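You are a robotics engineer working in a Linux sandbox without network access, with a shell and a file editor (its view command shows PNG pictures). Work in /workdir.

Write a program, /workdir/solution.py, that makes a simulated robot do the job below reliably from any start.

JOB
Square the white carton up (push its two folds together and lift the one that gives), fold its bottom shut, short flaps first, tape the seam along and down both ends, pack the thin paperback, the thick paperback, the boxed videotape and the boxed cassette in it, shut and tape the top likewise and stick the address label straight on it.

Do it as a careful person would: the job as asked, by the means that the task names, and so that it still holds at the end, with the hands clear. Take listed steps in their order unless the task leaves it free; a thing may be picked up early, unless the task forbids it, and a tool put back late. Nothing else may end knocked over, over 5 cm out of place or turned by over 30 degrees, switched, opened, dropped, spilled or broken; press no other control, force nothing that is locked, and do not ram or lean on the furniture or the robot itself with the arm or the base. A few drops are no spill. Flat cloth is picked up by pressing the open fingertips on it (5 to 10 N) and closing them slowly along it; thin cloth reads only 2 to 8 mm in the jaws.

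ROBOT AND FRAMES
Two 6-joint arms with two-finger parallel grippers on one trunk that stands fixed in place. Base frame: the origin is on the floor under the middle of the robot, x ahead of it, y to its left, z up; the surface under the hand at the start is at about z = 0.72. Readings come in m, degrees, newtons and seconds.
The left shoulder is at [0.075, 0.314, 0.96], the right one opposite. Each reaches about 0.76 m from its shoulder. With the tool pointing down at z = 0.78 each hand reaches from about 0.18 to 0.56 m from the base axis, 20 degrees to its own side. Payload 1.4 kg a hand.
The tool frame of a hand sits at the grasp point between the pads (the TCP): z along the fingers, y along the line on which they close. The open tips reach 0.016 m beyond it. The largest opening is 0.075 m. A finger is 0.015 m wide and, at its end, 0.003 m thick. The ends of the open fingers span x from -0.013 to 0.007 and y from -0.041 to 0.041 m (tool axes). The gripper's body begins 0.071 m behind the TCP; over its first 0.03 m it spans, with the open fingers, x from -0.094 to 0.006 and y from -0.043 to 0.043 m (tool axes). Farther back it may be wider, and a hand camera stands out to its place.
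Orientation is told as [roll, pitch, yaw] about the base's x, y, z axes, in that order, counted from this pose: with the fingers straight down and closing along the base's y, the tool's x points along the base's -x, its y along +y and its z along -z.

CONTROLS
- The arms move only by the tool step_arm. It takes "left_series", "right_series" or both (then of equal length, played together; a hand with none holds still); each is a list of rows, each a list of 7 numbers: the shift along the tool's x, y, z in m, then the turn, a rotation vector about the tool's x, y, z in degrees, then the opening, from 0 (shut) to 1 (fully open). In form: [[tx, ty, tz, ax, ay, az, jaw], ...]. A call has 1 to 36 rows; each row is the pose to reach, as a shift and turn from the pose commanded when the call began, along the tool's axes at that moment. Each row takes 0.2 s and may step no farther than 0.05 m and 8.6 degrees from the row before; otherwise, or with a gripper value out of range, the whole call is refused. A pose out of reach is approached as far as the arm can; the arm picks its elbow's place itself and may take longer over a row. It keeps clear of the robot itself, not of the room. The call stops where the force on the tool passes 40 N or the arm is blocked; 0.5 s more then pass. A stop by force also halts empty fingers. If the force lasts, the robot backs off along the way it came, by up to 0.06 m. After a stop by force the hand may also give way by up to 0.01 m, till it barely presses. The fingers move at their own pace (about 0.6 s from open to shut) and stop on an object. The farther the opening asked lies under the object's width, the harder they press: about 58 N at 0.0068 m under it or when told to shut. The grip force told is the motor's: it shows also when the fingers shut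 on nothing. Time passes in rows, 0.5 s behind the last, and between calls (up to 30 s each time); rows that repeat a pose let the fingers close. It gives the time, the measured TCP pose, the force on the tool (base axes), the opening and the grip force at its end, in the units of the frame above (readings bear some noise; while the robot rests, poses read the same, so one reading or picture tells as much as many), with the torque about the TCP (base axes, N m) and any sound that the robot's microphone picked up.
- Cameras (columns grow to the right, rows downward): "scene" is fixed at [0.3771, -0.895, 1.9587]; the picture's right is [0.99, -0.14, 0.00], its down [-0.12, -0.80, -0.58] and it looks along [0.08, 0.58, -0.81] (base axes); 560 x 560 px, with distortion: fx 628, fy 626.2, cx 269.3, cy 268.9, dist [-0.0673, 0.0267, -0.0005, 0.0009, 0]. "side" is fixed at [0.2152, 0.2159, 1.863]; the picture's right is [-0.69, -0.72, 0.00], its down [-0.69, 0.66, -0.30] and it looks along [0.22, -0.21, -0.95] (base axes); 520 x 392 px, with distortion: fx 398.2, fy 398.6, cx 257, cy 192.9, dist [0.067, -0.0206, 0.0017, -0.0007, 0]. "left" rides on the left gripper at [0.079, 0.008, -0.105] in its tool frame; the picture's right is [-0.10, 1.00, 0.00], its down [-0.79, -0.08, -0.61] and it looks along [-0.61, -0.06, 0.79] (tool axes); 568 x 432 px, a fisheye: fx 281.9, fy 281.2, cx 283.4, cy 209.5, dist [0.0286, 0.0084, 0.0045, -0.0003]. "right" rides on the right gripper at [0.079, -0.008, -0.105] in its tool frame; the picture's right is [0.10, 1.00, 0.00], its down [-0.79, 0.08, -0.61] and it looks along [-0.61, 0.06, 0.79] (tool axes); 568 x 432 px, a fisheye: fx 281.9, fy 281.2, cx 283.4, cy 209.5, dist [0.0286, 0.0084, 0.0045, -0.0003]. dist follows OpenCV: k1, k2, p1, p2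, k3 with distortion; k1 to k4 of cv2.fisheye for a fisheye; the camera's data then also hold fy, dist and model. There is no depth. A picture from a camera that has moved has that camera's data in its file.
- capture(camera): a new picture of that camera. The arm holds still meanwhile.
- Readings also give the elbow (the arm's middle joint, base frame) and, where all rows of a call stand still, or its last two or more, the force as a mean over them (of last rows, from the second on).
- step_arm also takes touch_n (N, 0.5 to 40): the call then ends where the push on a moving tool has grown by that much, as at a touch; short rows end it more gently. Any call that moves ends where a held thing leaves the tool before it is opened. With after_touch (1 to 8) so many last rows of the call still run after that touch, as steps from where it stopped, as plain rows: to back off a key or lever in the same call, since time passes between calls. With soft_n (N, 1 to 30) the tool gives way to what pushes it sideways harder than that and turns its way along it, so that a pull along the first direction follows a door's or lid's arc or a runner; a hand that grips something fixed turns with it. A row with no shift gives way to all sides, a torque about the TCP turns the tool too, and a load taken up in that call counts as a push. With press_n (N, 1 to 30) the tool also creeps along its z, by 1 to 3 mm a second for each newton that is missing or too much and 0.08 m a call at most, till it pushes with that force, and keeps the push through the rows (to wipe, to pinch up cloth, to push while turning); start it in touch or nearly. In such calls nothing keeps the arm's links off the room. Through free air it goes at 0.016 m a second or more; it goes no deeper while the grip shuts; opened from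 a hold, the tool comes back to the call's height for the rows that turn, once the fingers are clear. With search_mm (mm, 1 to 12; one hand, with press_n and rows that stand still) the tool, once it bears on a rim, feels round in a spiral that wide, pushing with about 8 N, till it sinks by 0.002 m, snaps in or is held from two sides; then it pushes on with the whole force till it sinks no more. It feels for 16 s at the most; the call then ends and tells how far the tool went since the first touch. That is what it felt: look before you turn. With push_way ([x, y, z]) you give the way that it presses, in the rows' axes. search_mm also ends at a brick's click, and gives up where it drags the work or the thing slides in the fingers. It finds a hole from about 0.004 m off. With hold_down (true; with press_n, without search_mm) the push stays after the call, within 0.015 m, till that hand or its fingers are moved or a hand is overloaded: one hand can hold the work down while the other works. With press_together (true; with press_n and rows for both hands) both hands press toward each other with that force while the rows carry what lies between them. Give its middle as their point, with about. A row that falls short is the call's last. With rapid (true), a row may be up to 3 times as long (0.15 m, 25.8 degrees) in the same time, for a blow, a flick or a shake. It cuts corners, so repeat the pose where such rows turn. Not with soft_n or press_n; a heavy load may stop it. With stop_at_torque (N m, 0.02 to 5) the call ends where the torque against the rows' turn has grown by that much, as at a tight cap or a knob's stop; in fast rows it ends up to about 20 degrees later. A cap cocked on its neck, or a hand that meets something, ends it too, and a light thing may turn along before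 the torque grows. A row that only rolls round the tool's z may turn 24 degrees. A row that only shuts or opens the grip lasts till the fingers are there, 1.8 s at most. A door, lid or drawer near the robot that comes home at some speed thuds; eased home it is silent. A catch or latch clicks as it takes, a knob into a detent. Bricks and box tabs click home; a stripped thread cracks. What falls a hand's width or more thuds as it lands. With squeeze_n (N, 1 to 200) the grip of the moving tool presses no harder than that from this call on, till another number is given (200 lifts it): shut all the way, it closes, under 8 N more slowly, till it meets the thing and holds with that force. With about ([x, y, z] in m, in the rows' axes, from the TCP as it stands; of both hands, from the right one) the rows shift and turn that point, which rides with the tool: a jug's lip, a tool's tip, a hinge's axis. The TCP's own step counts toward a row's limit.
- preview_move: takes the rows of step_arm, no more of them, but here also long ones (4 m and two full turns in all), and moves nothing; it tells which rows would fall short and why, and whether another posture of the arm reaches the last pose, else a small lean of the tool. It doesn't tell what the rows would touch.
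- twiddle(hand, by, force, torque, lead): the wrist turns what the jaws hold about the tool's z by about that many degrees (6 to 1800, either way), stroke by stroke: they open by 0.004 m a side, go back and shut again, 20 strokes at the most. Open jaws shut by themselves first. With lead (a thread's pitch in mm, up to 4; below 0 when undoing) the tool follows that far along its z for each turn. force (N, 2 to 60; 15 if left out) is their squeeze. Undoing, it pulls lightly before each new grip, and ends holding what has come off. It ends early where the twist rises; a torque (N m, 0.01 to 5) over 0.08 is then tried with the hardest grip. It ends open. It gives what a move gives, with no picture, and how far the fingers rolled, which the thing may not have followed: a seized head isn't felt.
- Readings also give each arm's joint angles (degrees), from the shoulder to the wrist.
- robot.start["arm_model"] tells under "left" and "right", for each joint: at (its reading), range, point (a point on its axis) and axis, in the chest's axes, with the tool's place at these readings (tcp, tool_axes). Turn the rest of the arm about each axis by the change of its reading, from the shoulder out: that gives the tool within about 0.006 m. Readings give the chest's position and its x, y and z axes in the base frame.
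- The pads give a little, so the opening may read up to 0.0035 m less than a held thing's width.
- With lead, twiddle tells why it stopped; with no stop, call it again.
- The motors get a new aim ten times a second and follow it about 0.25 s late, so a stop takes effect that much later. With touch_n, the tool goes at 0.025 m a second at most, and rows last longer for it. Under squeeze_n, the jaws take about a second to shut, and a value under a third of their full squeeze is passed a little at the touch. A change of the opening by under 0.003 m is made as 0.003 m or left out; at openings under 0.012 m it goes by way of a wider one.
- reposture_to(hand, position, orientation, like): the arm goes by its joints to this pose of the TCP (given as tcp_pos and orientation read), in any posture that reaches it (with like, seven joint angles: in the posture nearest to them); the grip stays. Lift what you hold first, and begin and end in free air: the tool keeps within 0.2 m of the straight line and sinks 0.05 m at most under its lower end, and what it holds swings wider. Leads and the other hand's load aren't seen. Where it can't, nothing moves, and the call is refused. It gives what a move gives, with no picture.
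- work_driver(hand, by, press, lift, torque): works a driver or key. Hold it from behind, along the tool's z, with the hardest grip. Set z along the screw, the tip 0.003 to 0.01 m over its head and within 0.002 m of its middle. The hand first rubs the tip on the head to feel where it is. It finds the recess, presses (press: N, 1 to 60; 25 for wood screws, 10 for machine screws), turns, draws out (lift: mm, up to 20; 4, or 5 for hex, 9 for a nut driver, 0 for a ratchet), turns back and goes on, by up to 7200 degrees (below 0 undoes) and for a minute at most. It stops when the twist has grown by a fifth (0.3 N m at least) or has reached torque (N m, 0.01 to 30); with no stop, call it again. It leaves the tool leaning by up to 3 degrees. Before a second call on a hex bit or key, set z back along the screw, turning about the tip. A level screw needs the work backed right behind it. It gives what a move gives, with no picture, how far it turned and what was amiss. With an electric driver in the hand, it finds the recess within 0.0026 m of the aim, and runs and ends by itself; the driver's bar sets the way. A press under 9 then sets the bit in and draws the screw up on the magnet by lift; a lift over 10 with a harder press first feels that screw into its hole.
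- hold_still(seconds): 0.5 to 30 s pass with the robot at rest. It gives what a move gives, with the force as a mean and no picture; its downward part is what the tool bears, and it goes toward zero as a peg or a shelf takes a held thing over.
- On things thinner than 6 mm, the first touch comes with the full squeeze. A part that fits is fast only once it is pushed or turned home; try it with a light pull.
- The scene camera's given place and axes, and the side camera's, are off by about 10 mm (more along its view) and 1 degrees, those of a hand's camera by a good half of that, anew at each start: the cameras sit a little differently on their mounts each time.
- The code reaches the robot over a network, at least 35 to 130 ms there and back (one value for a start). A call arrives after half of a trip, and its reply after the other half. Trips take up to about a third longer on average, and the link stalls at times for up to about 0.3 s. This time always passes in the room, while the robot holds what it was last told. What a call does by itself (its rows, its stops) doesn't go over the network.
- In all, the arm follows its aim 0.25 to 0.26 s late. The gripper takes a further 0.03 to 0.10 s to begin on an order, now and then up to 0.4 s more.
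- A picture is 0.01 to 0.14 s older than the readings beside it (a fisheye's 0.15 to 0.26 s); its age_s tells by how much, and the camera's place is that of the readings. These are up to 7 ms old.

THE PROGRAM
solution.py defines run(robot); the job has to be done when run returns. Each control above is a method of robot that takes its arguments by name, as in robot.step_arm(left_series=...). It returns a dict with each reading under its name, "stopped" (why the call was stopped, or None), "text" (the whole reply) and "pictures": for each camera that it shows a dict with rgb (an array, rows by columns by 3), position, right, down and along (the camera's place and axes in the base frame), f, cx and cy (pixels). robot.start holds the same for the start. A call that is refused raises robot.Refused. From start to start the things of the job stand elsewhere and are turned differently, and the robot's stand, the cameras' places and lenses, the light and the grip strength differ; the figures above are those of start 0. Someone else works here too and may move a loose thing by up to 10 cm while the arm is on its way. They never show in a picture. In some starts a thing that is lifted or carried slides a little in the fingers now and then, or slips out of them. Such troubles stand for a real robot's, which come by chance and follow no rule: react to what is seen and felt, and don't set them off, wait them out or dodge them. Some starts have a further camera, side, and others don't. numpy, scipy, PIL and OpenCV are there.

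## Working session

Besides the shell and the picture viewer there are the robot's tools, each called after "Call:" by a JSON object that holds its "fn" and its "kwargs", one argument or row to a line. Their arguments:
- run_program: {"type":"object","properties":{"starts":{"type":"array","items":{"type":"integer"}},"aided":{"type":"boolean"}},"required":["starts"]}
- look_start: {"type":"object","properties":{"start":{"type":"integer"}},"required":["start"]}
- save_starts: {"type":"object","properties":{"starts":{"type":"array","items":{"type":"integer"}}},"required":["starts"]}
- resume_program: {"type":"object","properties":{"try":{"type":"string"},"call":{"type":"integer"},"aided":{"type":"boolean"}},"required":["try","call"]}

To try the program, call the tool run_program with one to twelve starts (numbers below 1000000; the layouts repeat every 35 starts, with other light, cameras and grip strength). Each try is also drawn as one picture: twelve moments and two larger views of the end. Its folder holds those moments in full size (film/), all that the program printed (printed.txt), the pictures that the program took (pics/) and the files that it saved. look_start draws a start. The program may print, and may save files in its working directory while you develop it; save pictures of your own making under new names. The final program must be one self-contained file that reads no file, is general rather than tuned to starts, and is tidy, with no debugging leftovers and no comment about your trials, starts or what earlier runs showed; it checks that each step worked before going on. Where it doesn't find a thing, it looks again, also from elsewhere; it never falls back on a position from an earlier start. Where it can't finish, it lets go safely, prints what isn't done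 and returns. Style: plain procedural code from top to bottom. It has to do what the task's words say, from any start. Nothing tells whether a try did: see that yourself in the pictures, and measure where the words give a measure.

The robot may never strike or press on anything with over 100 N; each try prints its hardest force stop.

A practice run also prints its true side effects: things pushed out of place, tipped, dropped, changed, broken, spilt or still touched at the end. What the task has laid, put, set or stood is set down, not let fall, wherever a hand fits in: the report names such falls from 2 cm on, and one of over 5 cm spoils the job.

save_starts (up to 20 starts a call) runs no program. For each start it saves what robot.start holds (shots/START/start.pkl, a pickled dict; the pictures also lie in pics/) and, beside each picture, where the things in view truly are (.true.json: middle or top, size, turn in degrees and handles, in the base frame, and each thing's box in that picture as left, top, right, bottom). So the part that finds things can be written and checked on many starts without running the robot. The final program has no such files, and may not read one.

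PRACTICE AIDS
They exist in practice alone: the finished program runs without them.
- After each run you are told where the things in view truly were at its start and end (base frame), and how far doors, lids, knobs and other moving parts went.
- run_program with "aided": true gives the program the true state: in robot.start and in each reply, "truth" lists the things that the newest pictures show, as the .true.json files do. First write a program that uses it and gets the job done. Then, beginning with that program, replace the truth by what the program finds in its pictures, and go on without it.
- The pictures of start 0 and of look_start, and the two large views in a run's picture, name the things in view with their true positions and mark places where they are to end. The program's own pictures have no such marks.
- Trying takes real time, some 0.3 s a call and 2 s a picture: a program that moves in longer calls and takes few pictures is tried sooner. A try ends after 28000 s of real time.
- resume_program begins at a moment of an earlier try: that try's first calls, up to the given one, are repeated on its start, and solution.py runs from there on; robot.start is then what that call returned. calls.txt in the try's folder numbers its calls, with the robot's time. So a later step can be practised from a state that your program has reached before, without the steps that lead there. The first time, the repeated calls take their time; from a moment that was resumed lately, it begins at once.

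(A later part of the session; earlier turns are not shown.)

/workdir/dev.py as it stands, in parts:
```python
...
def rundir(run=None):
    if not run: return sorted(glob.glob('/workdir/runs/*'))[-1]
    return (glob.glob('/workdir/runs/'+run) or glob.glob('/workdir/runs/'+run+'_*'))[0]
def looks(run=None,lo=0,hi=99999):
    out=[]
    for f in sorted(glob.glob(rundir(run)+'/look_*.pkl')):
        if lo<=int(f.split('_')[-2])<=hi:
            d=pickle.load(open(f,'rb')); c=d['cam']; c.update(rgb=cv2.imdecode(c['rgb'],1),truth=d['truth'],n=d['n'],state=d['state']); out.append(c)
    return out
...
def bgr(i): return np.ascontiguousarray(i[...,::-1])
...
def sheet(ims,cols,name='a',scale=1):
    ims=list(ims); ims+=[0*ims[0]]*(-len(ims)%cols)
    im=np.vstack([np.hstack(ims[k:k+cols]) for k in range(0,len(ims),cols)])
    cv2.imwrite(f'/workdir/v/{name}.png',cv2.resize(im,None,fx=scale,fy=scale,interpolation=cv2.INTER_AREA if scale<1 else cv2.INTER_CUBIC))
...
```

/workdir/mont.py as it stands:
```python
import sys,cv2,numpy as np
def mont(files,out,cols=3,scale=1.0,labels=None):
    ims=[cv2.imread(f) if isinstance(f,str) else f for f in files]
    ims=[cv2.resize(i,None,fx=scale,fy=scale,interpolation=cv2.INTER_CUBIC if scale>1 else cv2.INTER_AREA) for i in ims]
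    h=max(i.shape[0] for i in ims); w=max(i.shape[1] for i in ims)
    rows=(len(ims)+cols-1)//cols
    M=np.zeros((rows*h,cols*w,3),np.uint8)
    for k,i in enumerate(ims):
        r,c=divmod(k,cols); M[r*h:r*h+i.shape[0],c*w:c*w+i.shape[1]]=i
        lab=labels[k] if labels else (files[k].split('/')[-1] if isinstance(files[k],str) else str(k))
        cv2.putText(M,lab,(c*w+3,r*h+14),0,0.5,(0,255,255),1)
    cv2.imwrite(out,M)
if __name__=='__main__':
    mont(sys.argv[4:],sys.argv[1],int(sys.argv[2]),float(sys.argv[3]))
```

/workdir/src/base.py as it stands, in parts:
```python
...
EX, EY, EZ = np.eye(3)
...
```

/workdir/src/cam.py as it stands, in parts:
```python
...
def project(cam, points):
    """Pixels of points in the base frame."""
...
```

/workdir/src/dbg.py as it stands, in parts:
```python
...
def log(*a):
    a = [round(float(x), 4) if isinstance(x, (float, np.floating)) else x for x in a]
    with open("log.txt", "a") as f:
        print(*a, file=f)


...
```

Call:
{"fn": "run_program", "kwargs": {
  "starts": [1,4,5,8,10,11,12,13,14,15],
  "aided": true
}}

```text
start 1: the program ran to its end; ended at 1096 s after 753 calls; force stops 0; side effects: none; picture: runs/099_start1/film.png
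truly, at the start (base frame, m): white carton middle [0.446, 0.051, 0.722], turned -84.0 degrees; thin paperback middle [0.518, 0.333, 0.782], turned 118.0 degrees; white carton inside top [0.389, 0.045, 0.798], turned -84.0 degrees; thick paperback middle [0.491, 0.382, 0.783], turned 118.0 degrees; boxed videotape middle [0.463, 0.435, 0.78], turned 118.0 degrees; boxed cassette middle [0.438, 0.481, 0.763], turned 118.0 degrees; address label middle [0.443, -0.47, 0.803], turned -72.0 degrees; white carton back bottom flap middle [0.361, -0.108, 0.731], turned to 0.0 degrees (shut 90.0, open 0.0); white carton front bottom flap middle [0.345, 0.041, 0.722], turned to 0.0 degrees (shut 90.0, open 0.0); white carton right bottom flap middle [0.368, -0.143, 0.724], turned to -0.0 degrees (shut 90.0, open 0.0); white carton left bottom flap middle [0.345, 0.076, 0.728], turned to 0.0 degrees (shut 90.0, open 0.0); white carton back wall middle [0.461, -0.098, 0.731], turned to 178.0 degrees (shut 90.0, open 0.0); white carton right wall middle [0.465, -0.133, 0.724], turned to 2.0 degrees (shut 90.0, open 0.0); white carton left wall middle [0.442, 0.086, 0.728], turned to 2.0 degrees (shut 90.0, open 0.0); white carton back top flap middle [0.562, -0.087, 0.731], turned to 0.0 degrees (shut 90.0, open 0.0); order rack middle [0.478, 0.407, 0.735], turned 118.0 degrees
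truly, at the end (base frame, m): white carton middle [0.497, -0.037, 0.785], turned -95.0 degrees; address label middle [0.398, -0.031, 0.85], turned -6.0 degrees; white carton right top flap middle [0.413, -0.103, 0.844], turned to 89.8 degrees (shut 90.0, open 0.0); white carton back top flap middle [0.382, -0.026, 0.848], turned to 90.1 degrees (shut 90.0, open 0.0); white carton right wall middle [0.41, -0.141, 0.785], turned to 89.8 degrees (shut 90.0, open 0.0); white carton left top flap middle [0.427, 0.044, 0.844], turned to 89.8 degrees (shut 90.0, open 0.0); white carton front top flap middle [0.459, -0.033, 0.848], turned to 90.1 degrees (shut 90.0, open 0.0); white carton back wall middle [0.344, -0.022, 0.785], turned to 90.2 degrees (shut 90.0, open 0.0); white carton left wall middle [0.431, 0.082, 0.785], turned to 89.8 degrees (shut 90.0, open 0.0); blue tape gun middle [0.456, -0.317, 0.757], turned 19.0 degrees; taping board middle [0.485, -0.386, 0.724], turned -72.0 degrees; order rack middle [0.478, 0.407, 0.735], turned 118.0 degrees; label feeder middle [0.468, -0.462, 0.765], turned -72.0 degrees
truly, parts that move: white carton back bottom flap turns from 90 (shut) to 0 (open) degrees: 0 at the start, -17.4 to 90.3 on the way, 90 at the end; white carton front bottom flap turns from 90 (shut) to 0 (open) degrees: 0 at the start, -2.5 to 90.3 on the way, 90.1 at the end; white carton right bottom flap turns from 90 (shut) to 0 (open) degrees: -0 at the start, -0.2 to 122.4 on the way, 89.7 at the end; white carton left bottom flap turns from 90 (shut) to 0 (open) degrees: 0 at the start, 0 to 107.6 on the way, 89.7 at the end; white carton back wall turns from 90 (shut) to 0 (open) degrees: 178 at the start, 45 to 178 on the way, 90.2 at the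 end; white carton right wall turns from 90 (shut) to 0 (open) degrees: 2 at the start, 2 to 135.1 on the way, 89.8 at the end; white carton left wall turns from 90 (shut) to 0 (open) degrees: 2 at the start, 2 to 135.1 on the way, 89.8 at the end; white carton back top flap turns from 90 (shut) to 0 (open) degrees: 0 at the start, -1.3 to 90.3 on the way, 90.1 at the end
The carton is packed, taped and labelled.

start 4: the program ran to its end; ended at 1070 s after 739 calls; force stops 0; side effects: none; picture: runs/099_start4/film.png
truly, at the start (base frame, m): white carton middle [0.453, 0.102, 0.722], turned -101.0 degrees; thin paperback middle [0.474, 0.432, 0.782], turned -22.0 degrees; white carton inside top [0.397, 0.113, 0.798], turned -101.0 degrees; thick paperback middle [0.526, 0.411, 0.783], turned -22.0 degrees; boxed videotape middle [0.581, 0.388, 0.78], turned -22.0 degrees; boxed cassette middle [0.63, 0.368, 0.763], turned -22.0 degrees; address label middle [0.398, -0.471, 0.803], turned -92.0 degrees; white carton back bottom flap middle [0.324, -0.025, 0.731], turned to 0.0 degrees (shut 90.0, open 0.0); white carton right bottom flap middle [0.321, -0.061, 0.724], turned to -0.0 degrees (shut 90.0, open 0.0); white carton back wall middle [0.423, -0.045, 0.731], turned to 178.0 degrees (shut 90.0, open 0.0); white carton front bottom flap middle [0.353, 0.122, 0.722], turned to 0.0 degrees (shut 90.0, open 0.0); white carton right wall middle [0.416, -0.08, 0.724], turned to 2.0 degrees (shut 90.0, open 0.0); white carton left bottom flap middle [0.364, 0.155, 0.728], turned to 0.0 degrees (shut 90.0, open 0.0); white carton left wall middle [0.46, 0.136, 0.728], turned to 2.0 degrees (shut 90.0, open 0.0); white carton back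 top flap middle [0.523, -0.065, 0.731], turned to 0.0 degrees (shut 90.0, open 0.0); white carton right top flap middle [0.512, -0.099, 0.724], turned to -0.0 degrees (shut 90.0, open 0.0)
truly, at the end (base frame, m): white carton middle [0.494, -0.025, 0.785], turned -94.0 degrees; address label middle [0.394, -0.017, 0.85], turned -5.0 degrees; white carton right top flap middle [0.411, -0.093, 0.844], turned to 89.9 degrees (shut 90.0, open 0.0); white carton left top flap middle [0.423, 0.054, 0.844], turned to 89.9 degrees (shut 90.0, open 0.0); white carton back top flap middle [0.378, -0.017, 0.848], turned to 90.2 degrees (shut 90.0, open 0.0); white carton right wall middle [0.408, -0.131, 0.785], turned to 89.8 degrees (shut 90.0, open 0.0); white carton left wall middle [0.425, 0.092, 0.785], turned to 89.8 degrees (shut 90.0, open 0.0); white carton front top flap middle [0.456, -0.022, 0.848], turned to 90.1 degrees (shut 90.0, open 0.0); white carton back wall middle [0.34, -0.014, 0.785], turned to 90.2 degrees (shut 90.0, open 0.0); blue tape gun middle [0.468, -0.334, 0.757], turned -1.0 degrees; label feeder middle [0.425, -0.472, 0.765], turned -92.0 degrees; taping board middle [0.467, -0.405, 0.724], turned -92.0 degrees; order rack middle [0.549, 0.402, 0.735], turned -26.0 degrees
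truly, parts that move: white carton back bottom flap turns from 90 (shut) to 0 (open) degrees: 0 at the start, -14.9 to 90.3 on the way, 90 at the end; white carton right bottom flap turns from 90 (shut) to 0 (open) degrees: -0 at the start, -0.5 to 116.6 on the way, 89.7 at the end; white carton back wall turns from 90 (shut) to 0 (open) degrees: 178 at the start, 45 to 178 on the way, 90.2 at the end; white carton front bottom flap turns from 90 (shut) to 0 (open) degrees: 0 at the start, -5.2 to 90.3 on the way, 90.1 at the end; white carton right wall turns from 90 (shut) to 0 (open) degrees: 2 at the start, 2 to 135.1 on the way, 89.8 at the end; white carton left bottom flap turns from 90 (shut) to 0 (open) degrees: 0 at the start, -1 to 108.6 on the way, 89.7 at the end; white carton left wall turns from 90 (shut) to 0 (open) degrees: 2 at the start, 2 to 135.1 on the way, 89.8 at the end; white carton back top flap turns from 90 (shut) to 0 (open) degrees: 0 at the start, -1.3 to 90.3 on the way, 90.2 at the end
The carton is packed, taped and labelled.

start 5: the program ran to its end; ended at 1060 s after 749 calls; force stops 0; side effects: none; picture: runs/099_start5/film.png
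truly, at the start (base frame, m): thin paperback middle [0.488, 0.433, 0.782], turned -137.0 degrees; white carton inside top [0.372, 0.08, 0.798], turned -99.0 degrees; thick paperback middle [0.447, 0.395, 0.783], turned -137.0 degrees; boxed videotape middle [0.404, 0.354, 0.78], turned -137.0 degrees; boxed cassette middle [0.365, 0.318, 0.763], turned -137.0 degrees; address label middle [0.346, -0.41, 0.803], turned -90.0 degrees; white carton back bottom flap middle [0.306, -0.061, 0.731], turned to 0.0 degrees (shut 90.0, open 0.0); white carton back wall middle [0.406, -0.077, 0.731], turned to 178.0 degrees (shut 90.0, open 0.0); white carton front bottom flap middle [0.328, 0.087, 0.722], turned to 0.0 degrees (shut 90.0, open 0.0); white carton left bottom flap middle [0.337, 0.121, 0.728], turned to 0.0 degrees (shut 90.0, open 0.0); white carton left wall middle [0.434, 0.106, 0.728], turned to 2.0 degrees (shut 90.0, open 0.0); order rack middle [0.427, 0.375, 0.735], turned -137.0 degrees; white carton back top flap middle [0.506, -0.092, 0.731], turned to 0.0 degrees (shut 90.0, open 0.0); white carton right top flap middle [0.497, -0.126, 0.724], turned to -0.0 degrees (shut 90.0, open 0.0); blue tape gun middle [0.408, -0.268, 0.757], turned 2.0 degrees; white carton front top flap middle [0.529, 0.056, 0.722], turned to 0.0 degrees (shut 90.0, open 0.0)
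truly, at the end (base frame, m): white carton middle [0.5, -0.032, 0.785], turned -95.0 degrees; address label middle [0.395, -0.025, 0.85], turned -4.0 degrees; white carton right top flap middle [0.418, -0.1, 0.844], turned to 89.8 degrees (shut 90.0, open 0.0); white carton back top flap middle [0.385, -0.023, 0.848], turned to 90.1 degrees (shut 90.0, open 0.0); white carton left top flap middle [0.43, 0.047, 0.844], turned to 89.8 degrees (shut 90.0, open 0.0); white carton right wall middle [0.414, -0.138, 0.785], turned to 89.6 degrees (shut 90.0, open 0.0); white carton left wall middle [0.433, 0.085, 0.785], turned to 89.6 degrees (shut 90.0, open 0.0); white carton front top flap middle [0.462, -0.029, 0.848], turned to 90.1 degrees (shut 90.0, open 0.0); white carton back wall middle [0.347, -0.02, 0.785], turned to 90.4 degrees (shut 90.0, open 0.0); blue tape gun middle [0.41, -0.268, 0.757], turned 1.0 degrees; label feeder middle [0.372, -0.41, 0.765], turned -90.0 degrees; taping board middle [0.41, -0.342, 0.724], turned -90.0 degrees; order rack middle [0.427, 0.376, 0.735], turned -137.0 degrees
truly, parts that move: white carton back bottom flap turns from 90 (shut) to 0 (open) degrees: 0 at the start, -25.9 to 90.3 on the way, 90 at the end; white carton back wall turns from 90 (shut) to 0 (open) degrees: 178 at the start, 45 to 178 on the way, 90.4 at the end; white carton front bottom flap turns from 90 (shut) to 0 (open) degrees: 0 at the start, -2.2 to 90.3 on the way, 90 at the end; white carton left bottom flap turns from 90 (shut) to 0 (open) degrees: 0 at the start, -1.5 to 106.9 on the way, 89.7 at the end; white carton left wall turns from 90 (shut) to 0 (open) degrees: 2 at the start, 2 to 135.1 on the way, 89.6 at the end; white carton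 back top flap turns from 90 (shut) to 0 (open) degrees: 0 at the start, -2 to 90.3 on the way, 90.1 at the end; white carton right top flap turns from 90 (shut) to 0 (open) degrees: -0 at the start, -2.5 to 94.1 on the way, 89.8 at the end; white carton front top flap turns from 90 (shut) to 0 (open) degrees: 0 at the start, -8.8 to 90.3 on the way, 90.1 at the end
The carton is packed, taped and labelled.

start 8: the program ran to its end; ended at 1100 s after 775 calls; force stops 0; side effects: none; picture: runs/099_start8/film.png
truly, at the start (base frame, m): white carton middle [0.406, 0.115, 0.722], turned -94.0 degrees; thin paperback middle [0.517, 0.347, 0.782], turned 143.0 degrees; white carton inside top [0.349, 0.119, 0.798], turned -94.0 degrees; thick paperback middle [0.472, 0.381, 0.783], turned 143.0 degrees; boxed videotape middle [0.424, 0.416, 0.78], turned 143.0 degrees; boxed cassette middle [0.382, 0.448, 0.763], turned 143.0 degrees; address label middle [0.395, -0.394, 0.803], turned -92.0 degrees; label feeder middle [0.42, -0.395, 0.765], turned -92.0 degrees; blue tape gun middle [0.463, -0.254, 0.757], turned 0.0 degrees; taping board middle [0.462, -0.328, 0.724], turned -92.0 degrees; white carton right wall middle [0.394, -0.07, 0.724], turned to 2.0 degrees (shut 90.0, open 0.0); white carton right top flap middle [0.492, -0.076, 0.724], turned to -0.0 degrees (shut 90.0, open 0.0); white carton right bottom flap middle [0.297, -0.063, 0.724], turned to -0.0 degrees (shut 90.0, open 0.0); white carton back wall middle [0.397, -0.035, 0.731], turned to 178.0 degrees (shut 90.0, open 0.0); white carton back top flap middle [0.498, -0.041, 0.731], turned to 0.0 degrees (shut 90.0, open 0.0); white carton back bottom flap middle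 [0.295, -0.028, 0.731], turned to 0.0 degrees (shut 90.0, open 0.0)
truly, at the end (base frame, m): address label middle [0.408, -0.016, 0.85], turned -12.0 degrees; white carton right top flap middle [0.416, -0.093, 0.844], turned to 89.9 degrees (shut 90.0, open 0.0); white carton right wall middle [0.409, -0.131, 0.785], turned to 89.9 degrees (shut 90.0, open 0.0); white carton back top flap middle [0.392, -0.014, 0.848], turned to 90.2 degrees (shut 90.0, open 0.0); white carton left top flap middle [0.444, 0.051, 0.844], turned to 89.9 degrees (shut 90.0, open 0.0); white carton front top flap middle [0.468, -0.028, 0.848], turned to 90.1 degrees (shut 90.0, open 0.0); white carton left wall middle [0.452, 0.089, 0.785], turned to 89.9 degrees (shut 90.0, open 0.0); white carton back wall middle [0.355, -0.006, 0.785], turned to 90.1 degrees (shut 90.0, open 0.0); blue tape gun middle [0.46, -0.254, 0.757], turned 0.0 degrees; label feeder middle [0.421, -0.395, 0.765], turned -92.0 degrees; taping board middle [0.462, -0.328, 0.724], turned -92.0 degrees; order rack middle [0.449, 0.397, 0.735], turned 143.0 degrees
truly, parts that move: white carton right wall turns from 90 (shut) to 0 (open) degrees: 2 at the start, 2 to 135.1 on the way, 89.9 at the end; white carton right top flap turns from 90 (shut) to 0 (open) degrees: -0 at the start, -5.4 to 94.1 on the way, 89.9 at the end; white carton right bottom flap turns from 90 (shut) to 0 (open) degrees: -0 at the start, -0 to 119.8 on the way, 89.7 at the end; white carton back wall turns from 90 (shut) to 0 (open) degrees: 178 at the start, 45 to 178 on the way, 90.1 at the end; white carton back top flap turns from 90 (shut) to 0 (open) degrees: 0 at the start, -0.8 to 90.3 on the way, 90.2 at the end; white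 carton back bottom flap turns from 90 (shut) to 0 (open) degrees: 0 at the start, -19.9 to 90.3 on the way, 90 at the end; white carton front bottom flap turns from 90 (shut) to 0 (open) degrees: 0 at the start, -4.9 to 90.3 on the way, 90.1 at the end; white carton left bottom flap turns from 90 (shut) to 0 (open) degrees: 0 at the start, 0 to 104.5 on the way, 89.7 at the end
The carton is packed, taped and labelled.

start 10: the program ran to its end; ended at 1399 s after 1036 calls; force stops 0; side effects: none; picture: runs/099_start10/film.png
truly, at the start (base frame, m): white carton middle [0.428, 0.04, 0.722], turned -74.0 degrees; thin paperback middle [0.43, 0.245, 0.782], turned 103.0 degrees; white carton inside top [0.373, 0.024, 0.798], turned -74.0 degrees; thick paperback middle [0.417, 0.299, 0.783], turned 103.0 degrees; boxed videotape middle [0.403, 0.357, 0.78], turned 103.0 degrees; boxed cassette middle [0.391, 0.409, 0.763], turned 103.0 degrees; address label middle [0.387, -0.458, 0.803], turned -89.0 degrees; white carton back bottom flap middle [0.372, -0.132, 0.731], turned to 0.0 degrees (shut 90.0, open 0.0); white carton front bottom flap middle [0.331, 0.012, 0.722], turned to 0.0 degrees (shut 90.0, open 0.0); white carton left bottom flap middle [0.325, 0.047, 0.728], turned to 0.0 degrees (shut 90.0, open 0.0); order rack middle [0.41, 0.327, 0.735], turned 103.0 degrees; white carton right bottom flap middle [0.385, -0.165, 0.724], turned to -0.0 degrees (shut 90.0, open 0.0); white carton back wall middle [0.469, -0.104, 0.731], turned to 178.0 degrees (shut 90.0, open 0.0); white carton left wall middle [0.419, 0.073, 0.728], turned to 2.0 degrees (shut 90.0, open 0.0); white carton right wall middle [0.479, -0.138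, 0.724], turned to 2.0 degrees (shut 90.0, open 0.0); white carton left top flap middle [0.512, 0.1, 0.728], turned to 0.0 degrees (shut 90.0, open 0.0)
truly, at the end (base frame, m): white carton middle [0.493, -0.033, 0.785], turned -94.0 degrees; address label middle [0.399, -0.023, 0.85], turned -3.0 degrees; white carton right top flap middle [0.411, -0.102, 0.844], turned to 89.9 degrees (shut 90.0, open 0.0); white carton back top flap middle [0.378, -0.026, 0.848], turned to 90.2 degrees (shut 90.0, open 0.0); white carton right wall middle [0.409, -0.14, 0.785], turned to 89.8 degrees (shut 90.0, open 0.0); white carton left top flap middle [0.422, 0.045, 0.844], turned to 89.9 degrees (shut 90.0, open 0.0); white carton front top flap middle [0.455, -0.031, 0.848], turned to 90.1 degrees (shut 90.0, open 0.0); white carton left wall middle [0.424, 0.083, 0.785], turned to 89.8 degrees (shut 90.0, open 0.0); white carton back wall middle [0.34, -0.023, 0.785], turned to 90.2 degrees (shut 90.0, open 0.0); blue tape gun middle [0.444, -0.317, 0.757], turned 3.0 degrees; order rack middle [0.41, 0.327, 0.735], turned 103.0 degrees; taping board middle [0.45, -0.389, 0.724], turned -89.0 degrees; label feeder middle [0.413, -0.458, 0.765], turned -89.0 degrees
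truly, parts that move: white carton back bottom flap turns from 90 (shut) to 0 (open) degrees: 0 at the start, -12.9 to 90.3 on the way, 90 at the end; white carton front bottom flap turns from 90 (shut) to 0 (open) degrees: 0 at the start, -1.5 to 90.3 on the way, 90.1 at the end; white carton left bottom flap turns from 90 (shut) to 0 (open) degrees: 0 at the start, 0 to 104.3 on the way, 89.7 at the end; white carton right bottom flap turns from 90 (shut) to 0 (open) degrees: -0 at the start, -1.2 to 123.3 on the way, 89.7 at the end; white carton back wall turns from 90 (shut) to 0 (open) degrees: 178 at the start, 45 to 178 on the way, 90.2 at the end; white carton left wall turns from 90 (shut) to 0 (open) degrees: 2 at the start, 2 to 135.1 on the way, 89.8 at the end; white carton right wall turns from 90 (shut) to 0 (open) degrees: 2 at the start, 2 to 135.1 on the way, 89.8 at the end; white carton left top flap turns from 90 (shut) to 0 (open) degrees: 0 at the start, 0 to 94.1 on the way, 89.9 at the end
The carton is packed, taped and labelled.

start 11: the program ran to its end; ended at 1132 s after 792 calls; force stops 0; side effects: none; picture: runs/099_start11/film.png
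truly, at the start (base frame, m): white carton middle [0.448, 0.067, 0.722], turned -54.0 degrees; thin paperback middle [0.423, 0.429, 0.782], turned -76.0 degrees; white carton inside top [0.402, 0.034, 0.798], turned -54.0 degrees; thick paperback middle [0.436, 0.375, 0.783], turned -76.0 degrees; boxed videotape middle [0.451, 0.317, 0.78], turned -76.0 degrees; boxed cassette middle [0.463, 0.265, 0.763], turned -76.0 degrees; address label middle [0.436, -0.452, 0.803], turned -84.0 degrees; white carton left bottom flap middle [0.349, 0.038, 0.728], turned to 0.0 degrees (shut 90.0, open 0.0); white carton front bottom flap middle [0.366, 0.007, 0.722], turned to 0.0 degrees (shut 90.0, open 0.0); white carton left wall middle [0.427, 0.096, 0.728], turned to 2.0 degrees (shut 90.0, open 0.0); order rack middle [0.443, 0.347, 0.735], turned -76.0 degrees; white carton left top flap middle [0.505, 0.154, 0.728], turned to 0.0 degrees (shut 90.0, open 0.0); white carton back bottom flap middle [0.455, -0.113, 0.731], turned to 0.0 degrees (shut 90.0, open 0.0); white carton front top flap middle [0.529, 0.128, 0.722], turned to 0.0 degrees (shut 90.0, open 0.0); white carton back wall middle [0.537, -0.053, 0.731], turned to 178.0 degrees (shut 90.0, open 0.0); blue tape gun middle [0.484, -0.304, 0.757], turned 8.0 degrees
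truly, at the end (base frame, m): address label middle [0.4, -0.031, 0.85], turned -8.0 degrees; white carton right top flap middle [0.41, -0.106, 0.844], turned to 89.8 degrees (shut 90.0, open 0.0); white carton right wall middle [0.405, -0.144, 0.785], turned to 89.9 degrees (shut 90.0, open 0.0); white carton back top flap middle [0.382, -0.027, 0.848], turned to 90.1 degrees (shut 90.0, open 0.0); white carton left top flap middle [0.431, 0.04, 0.844], turned to 89.8 degrees (shut 90.0, open 0.0); white carton front top flap middle [0.459, -0.038, 0.848], turned to 90.1 degrees (shut 90.0, open 0.0); white carton left wall middle [0.436, 0.078, 0.785], turned to 89.9 degrees (shut 90.0, open 0.0); white carton back wall middle [0.345, -0.022, 0.785], turned to 90.1 degrees (shut 90.0, open 0.0); blue tape gun middle [0.482, -0.306, 0.757], turned 7.0 degrees; order rack middle [0.443, 0.347, 0.735], turned -76.0 degrees; label feeder middle [0.463, -0.449, 0.765], turned -84.0 degrees; taping board middle [0.495, -0.377, 0.724], turned -84.0 degrees
truly, parts that move: white carton left bottom flap turns from 90 (shut) to 0 (open) degrees: 0 at the start, -2.9 to 105.9 on the way, 89.7 at the end; white carton front bottom flap turns from 90 (shut) to 0 (open) degrees: 0 at the start, -5.1 to 90.3 on the way, 90 at the end; white carton left wall turns from 90 (shut) to 0 (open) degrees: 2 at the start, 2 to 135 on the way, 89.9 at the end; white carton left top flap turns from 90 (shut) to 0 (open) degrees: 0 at the start, 0 to 94.1 on the way, 89.8 at the end; white carton back bottom flap turns from 90 (shut) to 0 (open) degrees: 0 at the start, -19.7 to 90.3 on the way, 90 at the end; white carton front top flap turns from 90 (shut) to 0 (open) degrees: 0 at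 the start, -9.5 to 90.3 on the way, 90.1 at the end; white carton back wall turns from 90 (shut) to 0 (open) degrees: 178 at the start, 45 to 178 on the way, 90.1 at the end; white carton right bottom flap turns from 90 (shut) to 0 (open) degrees: -0 at the start, -0 to 119.1 on the way, 89.7 at the end
The carton is packed, taped and labelled.

start 12: the program ran to its end; ended at 1077 s after 762 calls; force stops 0; side effects: none; picture: runs/099_start12/film.png
truly, at the start (base frame, m): white carton middle [0.495, 0.045, 0.722], turned -90.0 degrees; thin paperback middle [0.573, 0.428, 0.782], turned -94.0 degrees; white carton inside top [0.437, 0.045, 0.798], turned -90.0 degrees; thick paperback middle [0.569, 0.372, 0.783], turned -94.0 degrees; boxed videotape middle [0.565, 0.312, 0.78], turned -94.0 degrees; boxed cassette middle [0.562, 0.259, 0.763], turned -94.0 degrees; address label middle [0.445, -0.448, 0.803], turned -90.0 degrees; white carton back bottom flap middle [0.393, -0.105, 0.731], turned to 0.0 degrees (shut 90.0, open 0.0); white carton front bottom flap middle [0.393, 0.045, 0.722], turned to 0.0 degrees (shut 90.0, open 0.0); white carton right bottom flap middle [0.397, -0.14, 0.724], turned to -0.0 degrees (shut 90.0, open 0.0); white carton left bottom flap middle [0.397, 0.08, 0.728], turned to 0.0 degrees (shut 90.0, open 0.0); white carton back wall middle [0.494, -0.105, 0.731], turned to 178.0 degrees (shut 90.0, open 0.0); white carton right wall middle [0.494, -0.14, 0.724], turned to 2.0 degrees (shut 90.0, open 0.0); white carton left wall middle [0.495, 0.08, 0.728], turned to 2.0 degrees (shut 90.0, open 0.0); white carton back top flap middle [0.596, -0.105, 0.731], turned to 0.0 degrees (shut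 90.0, open 0.0); white carton front top flap middle [0.596, 0.045, 0.722], turned to 0.0 degrees (shut 90.0, open 0.0)
truly, at the end (base frame, m): white carton middle [0.515, -0.021, 0.785], turned -93.0 degrees; address label middle [0.412, -0.018, 0.85], turned -2.0 degrees; white carton right top flap middle [0.434, -0.09, 0.844], turned to 89.8 degrees (shut 90.0, open 0.0); white carton left top flap middle [0.443, 0.057, 0.844], turned to 89.8 degrees (shut 90.0, open 0.0); white carton back top flap middle [0.4, -0.014, 0.848], turned to 90.1 degrees (shut 90.0, open 0.0); white carton right wall middle [0.431, -0.128, 0.785], turned to 89.8 degrees (shut 90.0, open 0.0); white carton left wall middle [0.445, 0.095, 0.785], turned to 89.8 degrees (shut 90.0, open 0.0); white carton front top flap middle [0.477, -0.019, 0.848], turned to 90.1 degrees (shut 90.0, open 0.0); white carton back wall middle [0.362, -0.012, 0.785], turned to 90.2 degrees (shut 90.0, open 0.0); blue tape gun middle [0.504, -0.308, 0.757], turned 1.0 degrees; label feeder middle [0.471, -0.448, 0.765], turned -90.0 degrees; taping board middle [0.51, -0.38, 0.724], turned -90.0 degrees; order rack middle [0.567, 0.344, 0.735], turned -94.0 degrees
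truly, parts that move: white carton back bottom flap turns from 90 (shut) to 0 (open) degrees: 0 at the start, -18.1 to 90.3 on the way, 90 at the end; white carton front bottom flap turns from 90 (shut) to 0 (open) degrees: 0 at the start, -3 to 90.3 on the way, 90 at the end; white carton right bottom flap turns from 90 (shut) to 0 (open) degrees: -0 at the start, -0 to 114.1 on the way, 89.7 at the end; white carton left bottom flap turns from 90 (shut) to 0 (open) degrees: 0 at the start, -2.4 to 107.5 on the way, 89.7 at the end; white carton back wall turns from 90 (shut) to 0 (open) degrees: 178 at the start, 45 to 178 on the way, 90.2 at the end; white carton right wall turns from 90 (shut) to 0 (open) degrees: 2 at the start, 2 to 135.1 on the way, 89.8 at the end; white carton left wall turns from 90 (shut) to 0 (open) degrees: 2 at the start, 2 to 135.1 on the way, 89.8 at the end; white carton back top flap turns from 90 (shut) to 0 (open) degrees: 0 at the start, -0.7 to 90.3 on the way, 90.1 at the end
The carton is packed, taped and labelled.

start 13: the program ran to its end; ended at 1217 s after 800 calls; force stops 0; side effects: none; picture: runs/099_start13/film.png
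truly, at the start (base frame, m): white carton middle [0.506, 0.174, 0.722], turned -64.0 degrees; thin paperback middle [0.318, 0.458, 0.782], turned -13.0 degrees; white carton inside top [0.455, 0.15, 0.798], turned -64.0 degrees; thick paperback middle [0.373, 0.445, 0.783], turned -13.0 degrees; boxed videotape middle [0.431, 0.432, 0.78], turned -13.0 degrees; boxed cassette middle [0.482, 0.42, 0.763], turned -13.0 degrees; address label middle [0.424, -0.37, 0.803], turned -88.0 degrees; label feeder middle [0.45, -0.369, 0.765], turned -88.0 degrees; taping board middle [0.487, -0.3, 0.724], turned -88.0 degrees; blue tape gun middle [0.483, -0.226, 0.757], turned 4.0 degrees; order rack middle [0.4, 0.439, 0.735], turned -13.0 degrees; white carton right bottom flap middle [0.499, -0.035, 0.724], turned to -0.0 degrees (shut 90.0, open 0.0); white carton back bottom flap middle [0.48, -0.005, 0.731], turned to 0.0 degrees (shut 90.0, open 0.0); white carton left bottom flap middle [0.403, 0.164, 0.728], turned to 0.0 degrees (shut 90.0, open 0.0); white carton left wall middle [0.491, 0.206, 0.728], turned to 2.0 degrees (shut 90.0, open 0.0); white carton front bottom flap middle [0.415, 0.13, 0.722], turned to 0.0 degrees (shut 90.0, open 0.0)
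truly, at the end (base frame, m): white carton middle [0.503, -0.021, 0.785], turned -95.0 degrees; address label middle [0.408, -0.008, 0.85], turned -3.0 degrees; white carton right top flap middle [0.42, -0.088, 0.844], turned to 89.9 degrees (shut 90.0, open 0.0); white carton left top flap middle [0.433, 0.059, 0.844], turned to 89.9 degrees (shut 90.0, open 0.0); white carton right wall middle [0.417, -0.126, 0.785], turned to 89.9 degrees (shut 90.0, open 0.0); white carton back top flap middle [0.388, -0.011, 0.848], turned to 90.2 degrees (shut 90.0, open 0.0); white carton left wall middle [0.436, 0.097, 0.785], turned to 89.9 degrees (shut 90.0, open 0.0); white carton front top flap middle [0.465, -0.017, 0.848], turned to 90.1 degrees (shut 90.0, open 0.0); white carton back wall middle [0.35, -0.008, 0.785], turned to 90.1 degrees (shut 90.0, open 0.0); blue tape gun middle [0.486, -0.226, 0.757], turned 3.0 degrees; label feeder middle [0.45, -0.369, 0.765], turned -88.0 degrees; taping board middle [0.487, -0.3, 0.724], turned -88.0 degrees; order rack middle [0.4, 0.439, 0.735], turned -13.0 degrees
truly, parts that move: white carton right bottom flap turns from 90 (shut) to 0 (open) degrees: -0 at the start, -0 to 118.6 on the way, 89.7 at the end; white carton back bottom flap turns from 90 (shut) to 0 (open) degrees: 0 at the start, -19.1 to 90.3 on the way, 90 at the end; white carton left bottom flap turns from 90 (shut) to 0 (open) degrees: 0 at the start, -0.5 to 106 on the way, 89.7 at the end; white carton left wall turns from 90 (shut) to 0 (open) degrees: 2 at the start, 2 to 135 on the way, 89.9 at the end; white carton front bottom flap turns from 90 (shut) to 0 (open) degrees: 0 at the start, -6.2 to 90.3 on the way, 90 at the end; white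 carton back wall turns from 90 (shut) to 0 (open) degrees: 178 at the start, 45 to 178 on the way, 90.1 at the end; white carton left top flap turns from 90 (shut) to 0 (open) degrees: 0 at the start, 0 to 94.1 on the way, 89.9 at the end; white carton front top flap turns from 90 (shut) to 0 (open) degrees: 0 at the start, -15.4 to 90.3 on the way, 90.1 at the end
The carton is packed, taped and labelled.

start 14: the program ran to its end; ended at 1136 s after 800 calls; force stops 0; side effects: none; picture: runs/099_start14/film.png
truly, at the start (base frame, m): white carton middle [0.487, 0.041, 0.722], turned -80.0 degrees; thin paperback middle [0.624, 0.331, 0.782], turned -178.0 degrees; white carton inside top [0.43, 0.032, 0.798], turned -80.0 degrees; thick paperback middle [0.568, 0.329, 0.783], turned -178.0 degrees; boxed videotape middle [0.509, 0.327, 0.78], turned -178.0 degrees; boxed cassette middle [0.456, 0.325, 0.763], turned -178.0 degrees; address label middle [0.44, -0.452, 0.803], turned -87.0 degrees; white carton back bottom flap middle [0.412, -0.123, 0.731], turned to 0.0 degrees (shut 90.0, open 0.0); white carton front bottom flap middle [0.387, 0.025, 0.722], turned to 0.0 degrees (shut 90.0, open 0.0); white carton left bottom flap middle [0.385, 0.06, 0.728], turned to 0.0 degrees (shut 90.0, open 0.0); white carton back wall middle [0.511, -0.106, 0.731], turned to 178.0 degrees (shut 90.0, open 0.0); white carton left wall middle [0.481, 0.076, 0.728], turned to 2.0 degrees (shut 90.0, open 0.0); white carton right wall middle [0.517, -0.141, 0.724], turned to 2.0 degrees (shut 90.0, open 0.0); blue tape gun middle [0.497, -0.307, 0.757], turned 5.0 degrees
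truly, at the end (base frame, m): white carton middle [0.522, -0.026, 0.785], turned -94.0 degrees; address label middle [0.424, -0.025, 0.85], turned -4.0 degrees; white carton right top flap middle [0.44, -0.095, 0.844], turned to 89.8 degrees (shut 90.0, open 0.0); white carton left top flap middle [0.45, 0.052, 0.844], turned to 89.8 degrees (shut 90.0, open 0.0); white carton back top flap middle [0.406, -0.019, 0.848], turned to 90.2 degrees (shut 90.0, open 0.0); white carton right wall middle [0.438, -0.133, 0.785], turned to 89.9 degrees (shut 90.0, open 0.0); white carton left wall middle [0.452, 0.09, 0.785], turned to 89.9 degrees (shut 90.0, open 0.0); white carton back wall middle [0.368, -0.016, 0.785], turned to 90.1 degrees (shut 90.0, open 0.0); white carton front top flap middle [0.484, -0.024, 0.848], turned to 90.1 degrees (shut 90.0, open 0.0); blue tape gun middle [0.493, -0.311, 0.757], turned 4.0 degrees; order rack middle [0.536, 0.33, 0.735], turned -177.0 degrees; label feeder middle [0.466, -0.451, 0.765], turned -87.0 degrees; taping board middle [0.502, -0.381, 0.724], turned -87.0 degrees
truly, parts that move: white carton back bottom flap turns from 90 (shut) to 0 (open) degrees: 0 at the start, -16.7 to 90.3 on the way, 89.9 at the end; white carton front bottom flap turns from 90 (shut) to 0 (open) degrees: 0 at the start, -4.7 to 90.3 on the way, 90 at the end; white carton left bottom flap turns from 90 (shut) to 0 (open) degrees: 0 at the start, -0.8 to 107.9 on the way, 89.7 at the end; white carton back wall turns from 90 (shut) to 0 (open) degrees: 178 at the start, 45 to 178 on the way, 90.1 at the end; white carton left wall turns from 90 (shut) to 0 (open) degrees: 2 at the start, 2 to 135.1 on the way, 89.9 at the end; white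 carton right wall turns from 90 (shut) to 0 (open) degrees: 2 at the start, 2 to 135.1 on the way, 89.9 at the end; white carton right bottom flap turns from 90 (shut) to 0 (open) degrees: -0 at the start, -0.2 to 116.6 on the way, 89.7 at the end; white carton left top flap turns from 90 (shut) to 0 (open) degrees: 0 at the start, -0.1 to 94.1 on the way, 89.8 at the end
The carton is packed, taped and labelled.

start 15: the program ran to its end; ended at 1093 s after 765 calls; force stops 0; side effects: none; picture: runs/099_start15/film.png
truly, at the start (base frame, m): white carton middle [0.484, 0.135, 0.722], turned -65.0 degrees; thin paperback middle [0.465, 0.397, 0.782], turned -179.0 degrees; white carton inside top [0.433, 0.111, 0.798], turned -65.0 degrees; thick paperback middle [0.409, 0.396, 0.783], turned -179.0 degrees; boxed videotape middle [0.35, 0.395, 0.78], turned -179.0 degrees; boxed cassette middle [0.297, 0.395, 0.763], turned -179.0 degrees; address label middle [0.397, -0.404, 0.803], turned -92.0 degrees; white carton front bottom flap middle [0.393, 0.092, 0.722], turned to 0.0 degrees (shut 90.0, open 0.0); white carton left bottom flap middle [0.381, 0.125, 0.728], turned to 0.0 degrees (shut 90.0, open 0.0); white carton back bottom flap middle [0.457, -0.044, 0.731], turned to 0.0 degrees (shut 90.0, open 0.0); white carton left wall middle [0.469, 0.167, 0.728], turned to 2.0 degrees (shut 90.0, open 0.0); order rack middle [0.381, 0.396, 0.735], turned -179.0 degrees; white carton back wall middle [0.548, 0.0, 0.731], turned to 178.0 degrees (shut 90.0, open 0.0); blue tape gun middle [0.466, -0.265, 0.757], turned 0.0 degrees; white carton left top flap middle [0.557, 0.209, 0.728], turned to 0.0 degrees (shut 90.0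, open 0.0); white carton front top flap middle [0.576, 0.179, 0.722], turned to 0.0 degrees (shut 90.0, open 0.0)
truly, at the end (base frame, m): white carton middle [0.496, -0.019, 0.785], turned -93.0 degrees; address label middle [0.396, -0.013, 0.85], turned -4.0 degrees; white carton right top flap middle [0.415, -0.09, 0.844], turned to 89.9 degrees (shut 90.0, open 0.0); white carton left top flap middle [0.423, 0.057, 0.844], turned to 89.9 degrees (shut 90.0, open 0.0); white carton back top flap middle [0.38, -0.015, 0.848], turned to 90.2 degrees (shut 90.0, open 0.0); white carton right wall middle [0.413, -0.128, 0.785], turned to 89.4 degrees (shut 90.0, open 0.0); white carton left wall middle [0.424, 0.095, 0.785], turned to 89.4 degrees (shut 90.0, open 0.0); white carton front top flap middle [0.457, -0.017, 0.848], turned to 90.1 degrees (shut 90.0, open 0.0); white carton back wall middle [0.342, -0.013, 0.785], turned to 90.6 degrees (shut 90.0, open 0.0); blue tape gun middle [0.464, -0.267, 0.757], turned 0.0 degrees; label feeder middle [0.423, -0.405, 0.765], turned -92.0 degrees; order rack middle [0.381, 0.396, 0.735], turned -179.0 degrees; taping board middle [0.465, -0.339, 0.724], turned -92.0 degrees
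truly, parts that move: white carton front bottom flap turns from 90 (shut) to 0 (open) degrees: 0 at the start, -2.4 to 90.3 on the way, 90 at the end; white carton left bottom flap turns from 90 (shut) to 0 (open) degrees: 0 at the start, 0 to 108.1 on the way, 89.7 at the end; white carton back bottom flap turns from 90 (shut) to 0 (open) degrees: 0 at the start, -22.7 to 90.3 on the way, 90 at the end; white carton left wall turns from 90 (shut) to 0 (open) degrees: 2 at the start, 2 to 135.1 on the way, 89.4 at the end; white carton back wall turns from 90 (shut) to 0 (open) degrees: 178 at the start, 45 to 178 on the way, 90.6 at the end; white carton left top flap turns from 90 (shut) to 0 (open) degrees: 0 at the start, 0 to 94.1 on the way, 89.9 at the end; white carton front top flap turns from 90 (shut) to 0 (open) degrees: 0 at the start, -9.4 to 90.3 on the way, 90.1 at the end; white carton right bottom flap turns from 90 (shut) to 0 (open) degrees: -0 at the start, -0 to 120.7 on the way, 89.7 at the end
The carton is packed, taped and labelled.
```

```bash
cd /workdir && cat > anom.sh <<'E'
#!/bin/bash
# anomalies of the runs matching a glob
for d in $(ls -d runs/${1}* | sort -t t -k3 -n); do echo "== $d"
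grep -E "AGAIN|TROUBLE|!!|brown|slid  ?[0-9.]|locate again|showing|~~" $d/log.txt | grep -vE "~~.*heard: (rip|snap|rip, snap|snap, rip)'\]" | sed -E "s/np.float64\(([0-9.]{1,4})[0-9]*\)/\1/g; s/  +/ /g" | cut -c1-${W:-170} | tr '\n' '|'; echo; done
E
chmod +x anom.sh; ./anom.sh 099; rm -f v/a.png
```

```text
== runs/099_start1
 !! call 88 step_arm stopped in row 3 (left hand): the held thing left the tool; the commanded pose is now the measured one| ~~ call 259 ['heard: rip, rip']| ~~ call 270 ['heard: rip, rip']| brown [1.0, 1.0, 1.0]| !! call 340 step_arm stopped in row 3 (left hand): the held thing left the tool; the commanded pose is now the measured one| slid 0.5082 [-0. 0. -0.] [0. 0. 0.]| ~~ call 635 ['heard: rip, rip']| brown [1.0, 1.0, 1.0]| showing 0.0|
== runs/099_start4
 ~~ call 238 ['heard: rip, rip']| ~~ call 246 ['heard: rip, rip']| brown [1.0, 1.0, 1.0]| slid 0.6386 [6. 0. 2.] [-0. -2. 0.]| slid 0.6672 [ 0. -1. 0.] [0. 0. 0.]| ~~ call 623 ['heard: rip, rip']| brown [1.0, None, 1.0]| showing 0.0|
== runs/099_start5
 ~~ call 256 ['heard: rip, rip']| ~~ call 267 ['heard: rip, rip']| brown [1.0, 1.0, 1.0]| !! call 336 step_arm stopped in row 3 (left hand): the held thing left the tool; the commanded pose is now the measured one| slid 0.6966 [-0. -0. 0.] [0. 0. 0.]| ~~ call 622 ['heard: rip, rip']| brown [1.0, 1.0, 1.0]| showing 0.0|
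== runs/099_start8
 !! call 105 step_arm stopped in row 3 (left hand): the held thing left the tool; the commanded pose is now the measured one| ~~ call 284 ['heard: rip, rip']| brown [1.0, None, None]| slid 0.544 [-1. -0. -2.] [-0. 4. -0.]| slid 0.6572 [-3. 1. -4.] [-0. 2. -0.]| slid 0.6174 [-5. -0. -4.] [ 0. 4. -0.]| slid 0.5008 [ 0. -0. -0.] [0. 0. 0.]| slid 0.6908 [-10. 1. -3.] [-0. 4. -0.]| ~~ call 652 ['heard: rip, rip']| ~~ call 660 ['heard: rip, rip']| brown [1.0, None, 1.0]| showing 0.0|
== runs/099_start10
 ~~ call 342 ['heard: rip, rip']| brown [1.0, 0.0, None]| AGAIN the tape doesn't lie along the seam and down both ends| ~~ call 439 ['heard: rip, rip']| ~~ call 447 ['heard: rip, rip']| brown [1.0, 1.0, None]| !! call 517 step_arm stopped in row 3 (left hand): the held thing left the tool; the commanded pose is now the measured one| slid 0.7974 [ 1. -0. -2.] [0. 2. 0.]| slid 0.5659 [-3. -0. -6.] [ 0. 4. -0.]| ~~ call 819 ['heard: rip, rip']| brown [1.0, 0.0, 1.0]| AGAIN the tape doesn't lie along the seam and down both ends| ~~ call 920 ['heard: rip, rip']| brown [1.0, 1.0, 1.0]| showing 0.0|
== runs/099_start11
 !! call 88 step_arm stopped in row 3 (left hand): the held thing left the tool; the commanded pose is now the measured one| ~~ call 261 ['heard: rip, rip']| ~~ call 269 ['heard: rip, rip']| brown [1.0, None, 1.0]| ~~ call 670 ['heard: rip, rip']| ~~ call 678 ['heard: rip, rip']| brown [1.0, None, 1.0]| showing 0.0|
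== runs/099_start12
 ~~ call 266 ['heard: rip, rip']| brown [1.0, None, 1.0]| !! call 349 step_arm stopped in row 3 (left hand): the held thing left the tool; the commanded pose is now the measured one| ~~ call 638 ['heard: rip, rip']| ~~ call 646 ['heard: rip, rip']| brown [1.0, 1.0, 1.0]| showing 0.0|
== runs/099_start13
 !! call 88 step_arm stopped in row 3 (left hand): the held thing left the tool; the commanded pose is now the measured one| ~~ call 307 ['heard: rip, rip']| ~~ call 315 ['heard: rip, rip']| brown [1.0, None, 1.0]| !! call 384 step_arm stopped in row 3 (left hand): the held thing left the tool; the commanded pose is now the measured one| slid 0.5656 [ 3. -0. 0.] [-0. -2. 0.]| slid 0.5764 [-6. 1. -2.] [-0. 2. 0.]| slid 0.3432 [-4. 1. -2.] [0. 0. 0.]| slid 0.5906 [-5. -0. -1.] [0. 2. 0.]| ~~ call 674 ['heard: rip, rip']| ~~ call 682 ['heard: rip, rip']| brown [1.0, None, 1.0]| showing 0.0|
== runs/099_start14
 !! call 86 step_arm stopped in row 3 (left hand): the held thing left the tool; the commanded pose is now the measured one| ~~ call 269 ['heard: rip, rip']| ~~ call 280 ['heard: rip, rip']| brown [1.0, None, None]| slid 0.5865 [-3. 0. -0.] [-0. 2. 0.]| slid 0.5797 [-0. 0. -0.] [0. 0. 0.]| slid 0.282 [-15. 11. -46.] [ 0. 32. -0.]| slid 0.4351 [-10. 1. -3.] [-0. 4. -0.]| ~~ call 687 ['heard: rip, rip']| brown [1.0, None, 1.0]| showing 0.0|
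== runs/099_start15
 !! call 105 step_arm stopped in row 3 (left hand): the held thing left the tool; the commanded pose is now the measured one| ~~ call 285 ['heard: rip, rip']| brown [0.84, None, None]| slid 0.4108 [-7. -0. -6.] [0. 6. 0.]| slid 0.3458 [-7. 0. -6.] [0. 6. 0.]| slid 0.4691 [ 5. -1. 2.] [-0. -2. 0.]| slid 0.3767 [ 5. -2. -0.] [0. 0. 0.]| slid 0.6091 [16. -4. 6.] [-0. -6. 0.]| ~~ call 647 ['heard: rip, rip']| brown [0.85, None, 1.0]| showing 0.0|
```

View /workdir/runs/099_start10/film.png

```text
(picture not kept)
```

```bash
cd /workdir && rm -f v/a.png && cat >> dev.py <<'E'
def crop(c,p,r,size=256):
    u,v=project(c,p).astype(int); im=cv2.copyMakeBorder(bgr(c['rgb']),400,400,400,400,0)
    return cv2.resize(im[v+400-r:v+400+r,u+400-r:u+400+r],(size,size),interpolation=cv2.INTER_CUBIC)
def marks(run):
    import re
    return [(m[1],int(m[2])) for m in re.finditer(r'#### mark (.*) call (\d+)',open(rundir(run)+'/log.txt').read())]
def runs(prefix): return sorted((d.split('/')[-1] for d in glob.glob(f'/workdir/runs/{prefix}_*')),key=lambda r:int(r.split('start')[1]))
def tag(im,text): cv2.putText(im,text,(3,14),0,0.5,(0,255,255),1); return im
E
cat > ends.py <<'E'
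exec(open('/workdir/dev.py').read())
ims=[]
for run in sum([runs(p) for p in sys.argv[1:]],[]):
    n=marks(run)[-1][1]; L=looks(run,n-6,n+1)
    for name,r in (('scene',85),('left',110)):
        c=[c for c in L if c['name']==name]
        if c: ims.append(tag(crop(c[-1],c[-1]['state']['carton']['at']+0.03*EZ,r),run[4:]))
sheet(ims,6)
E
python3 ends.py 099
```

```text
(no output)
```

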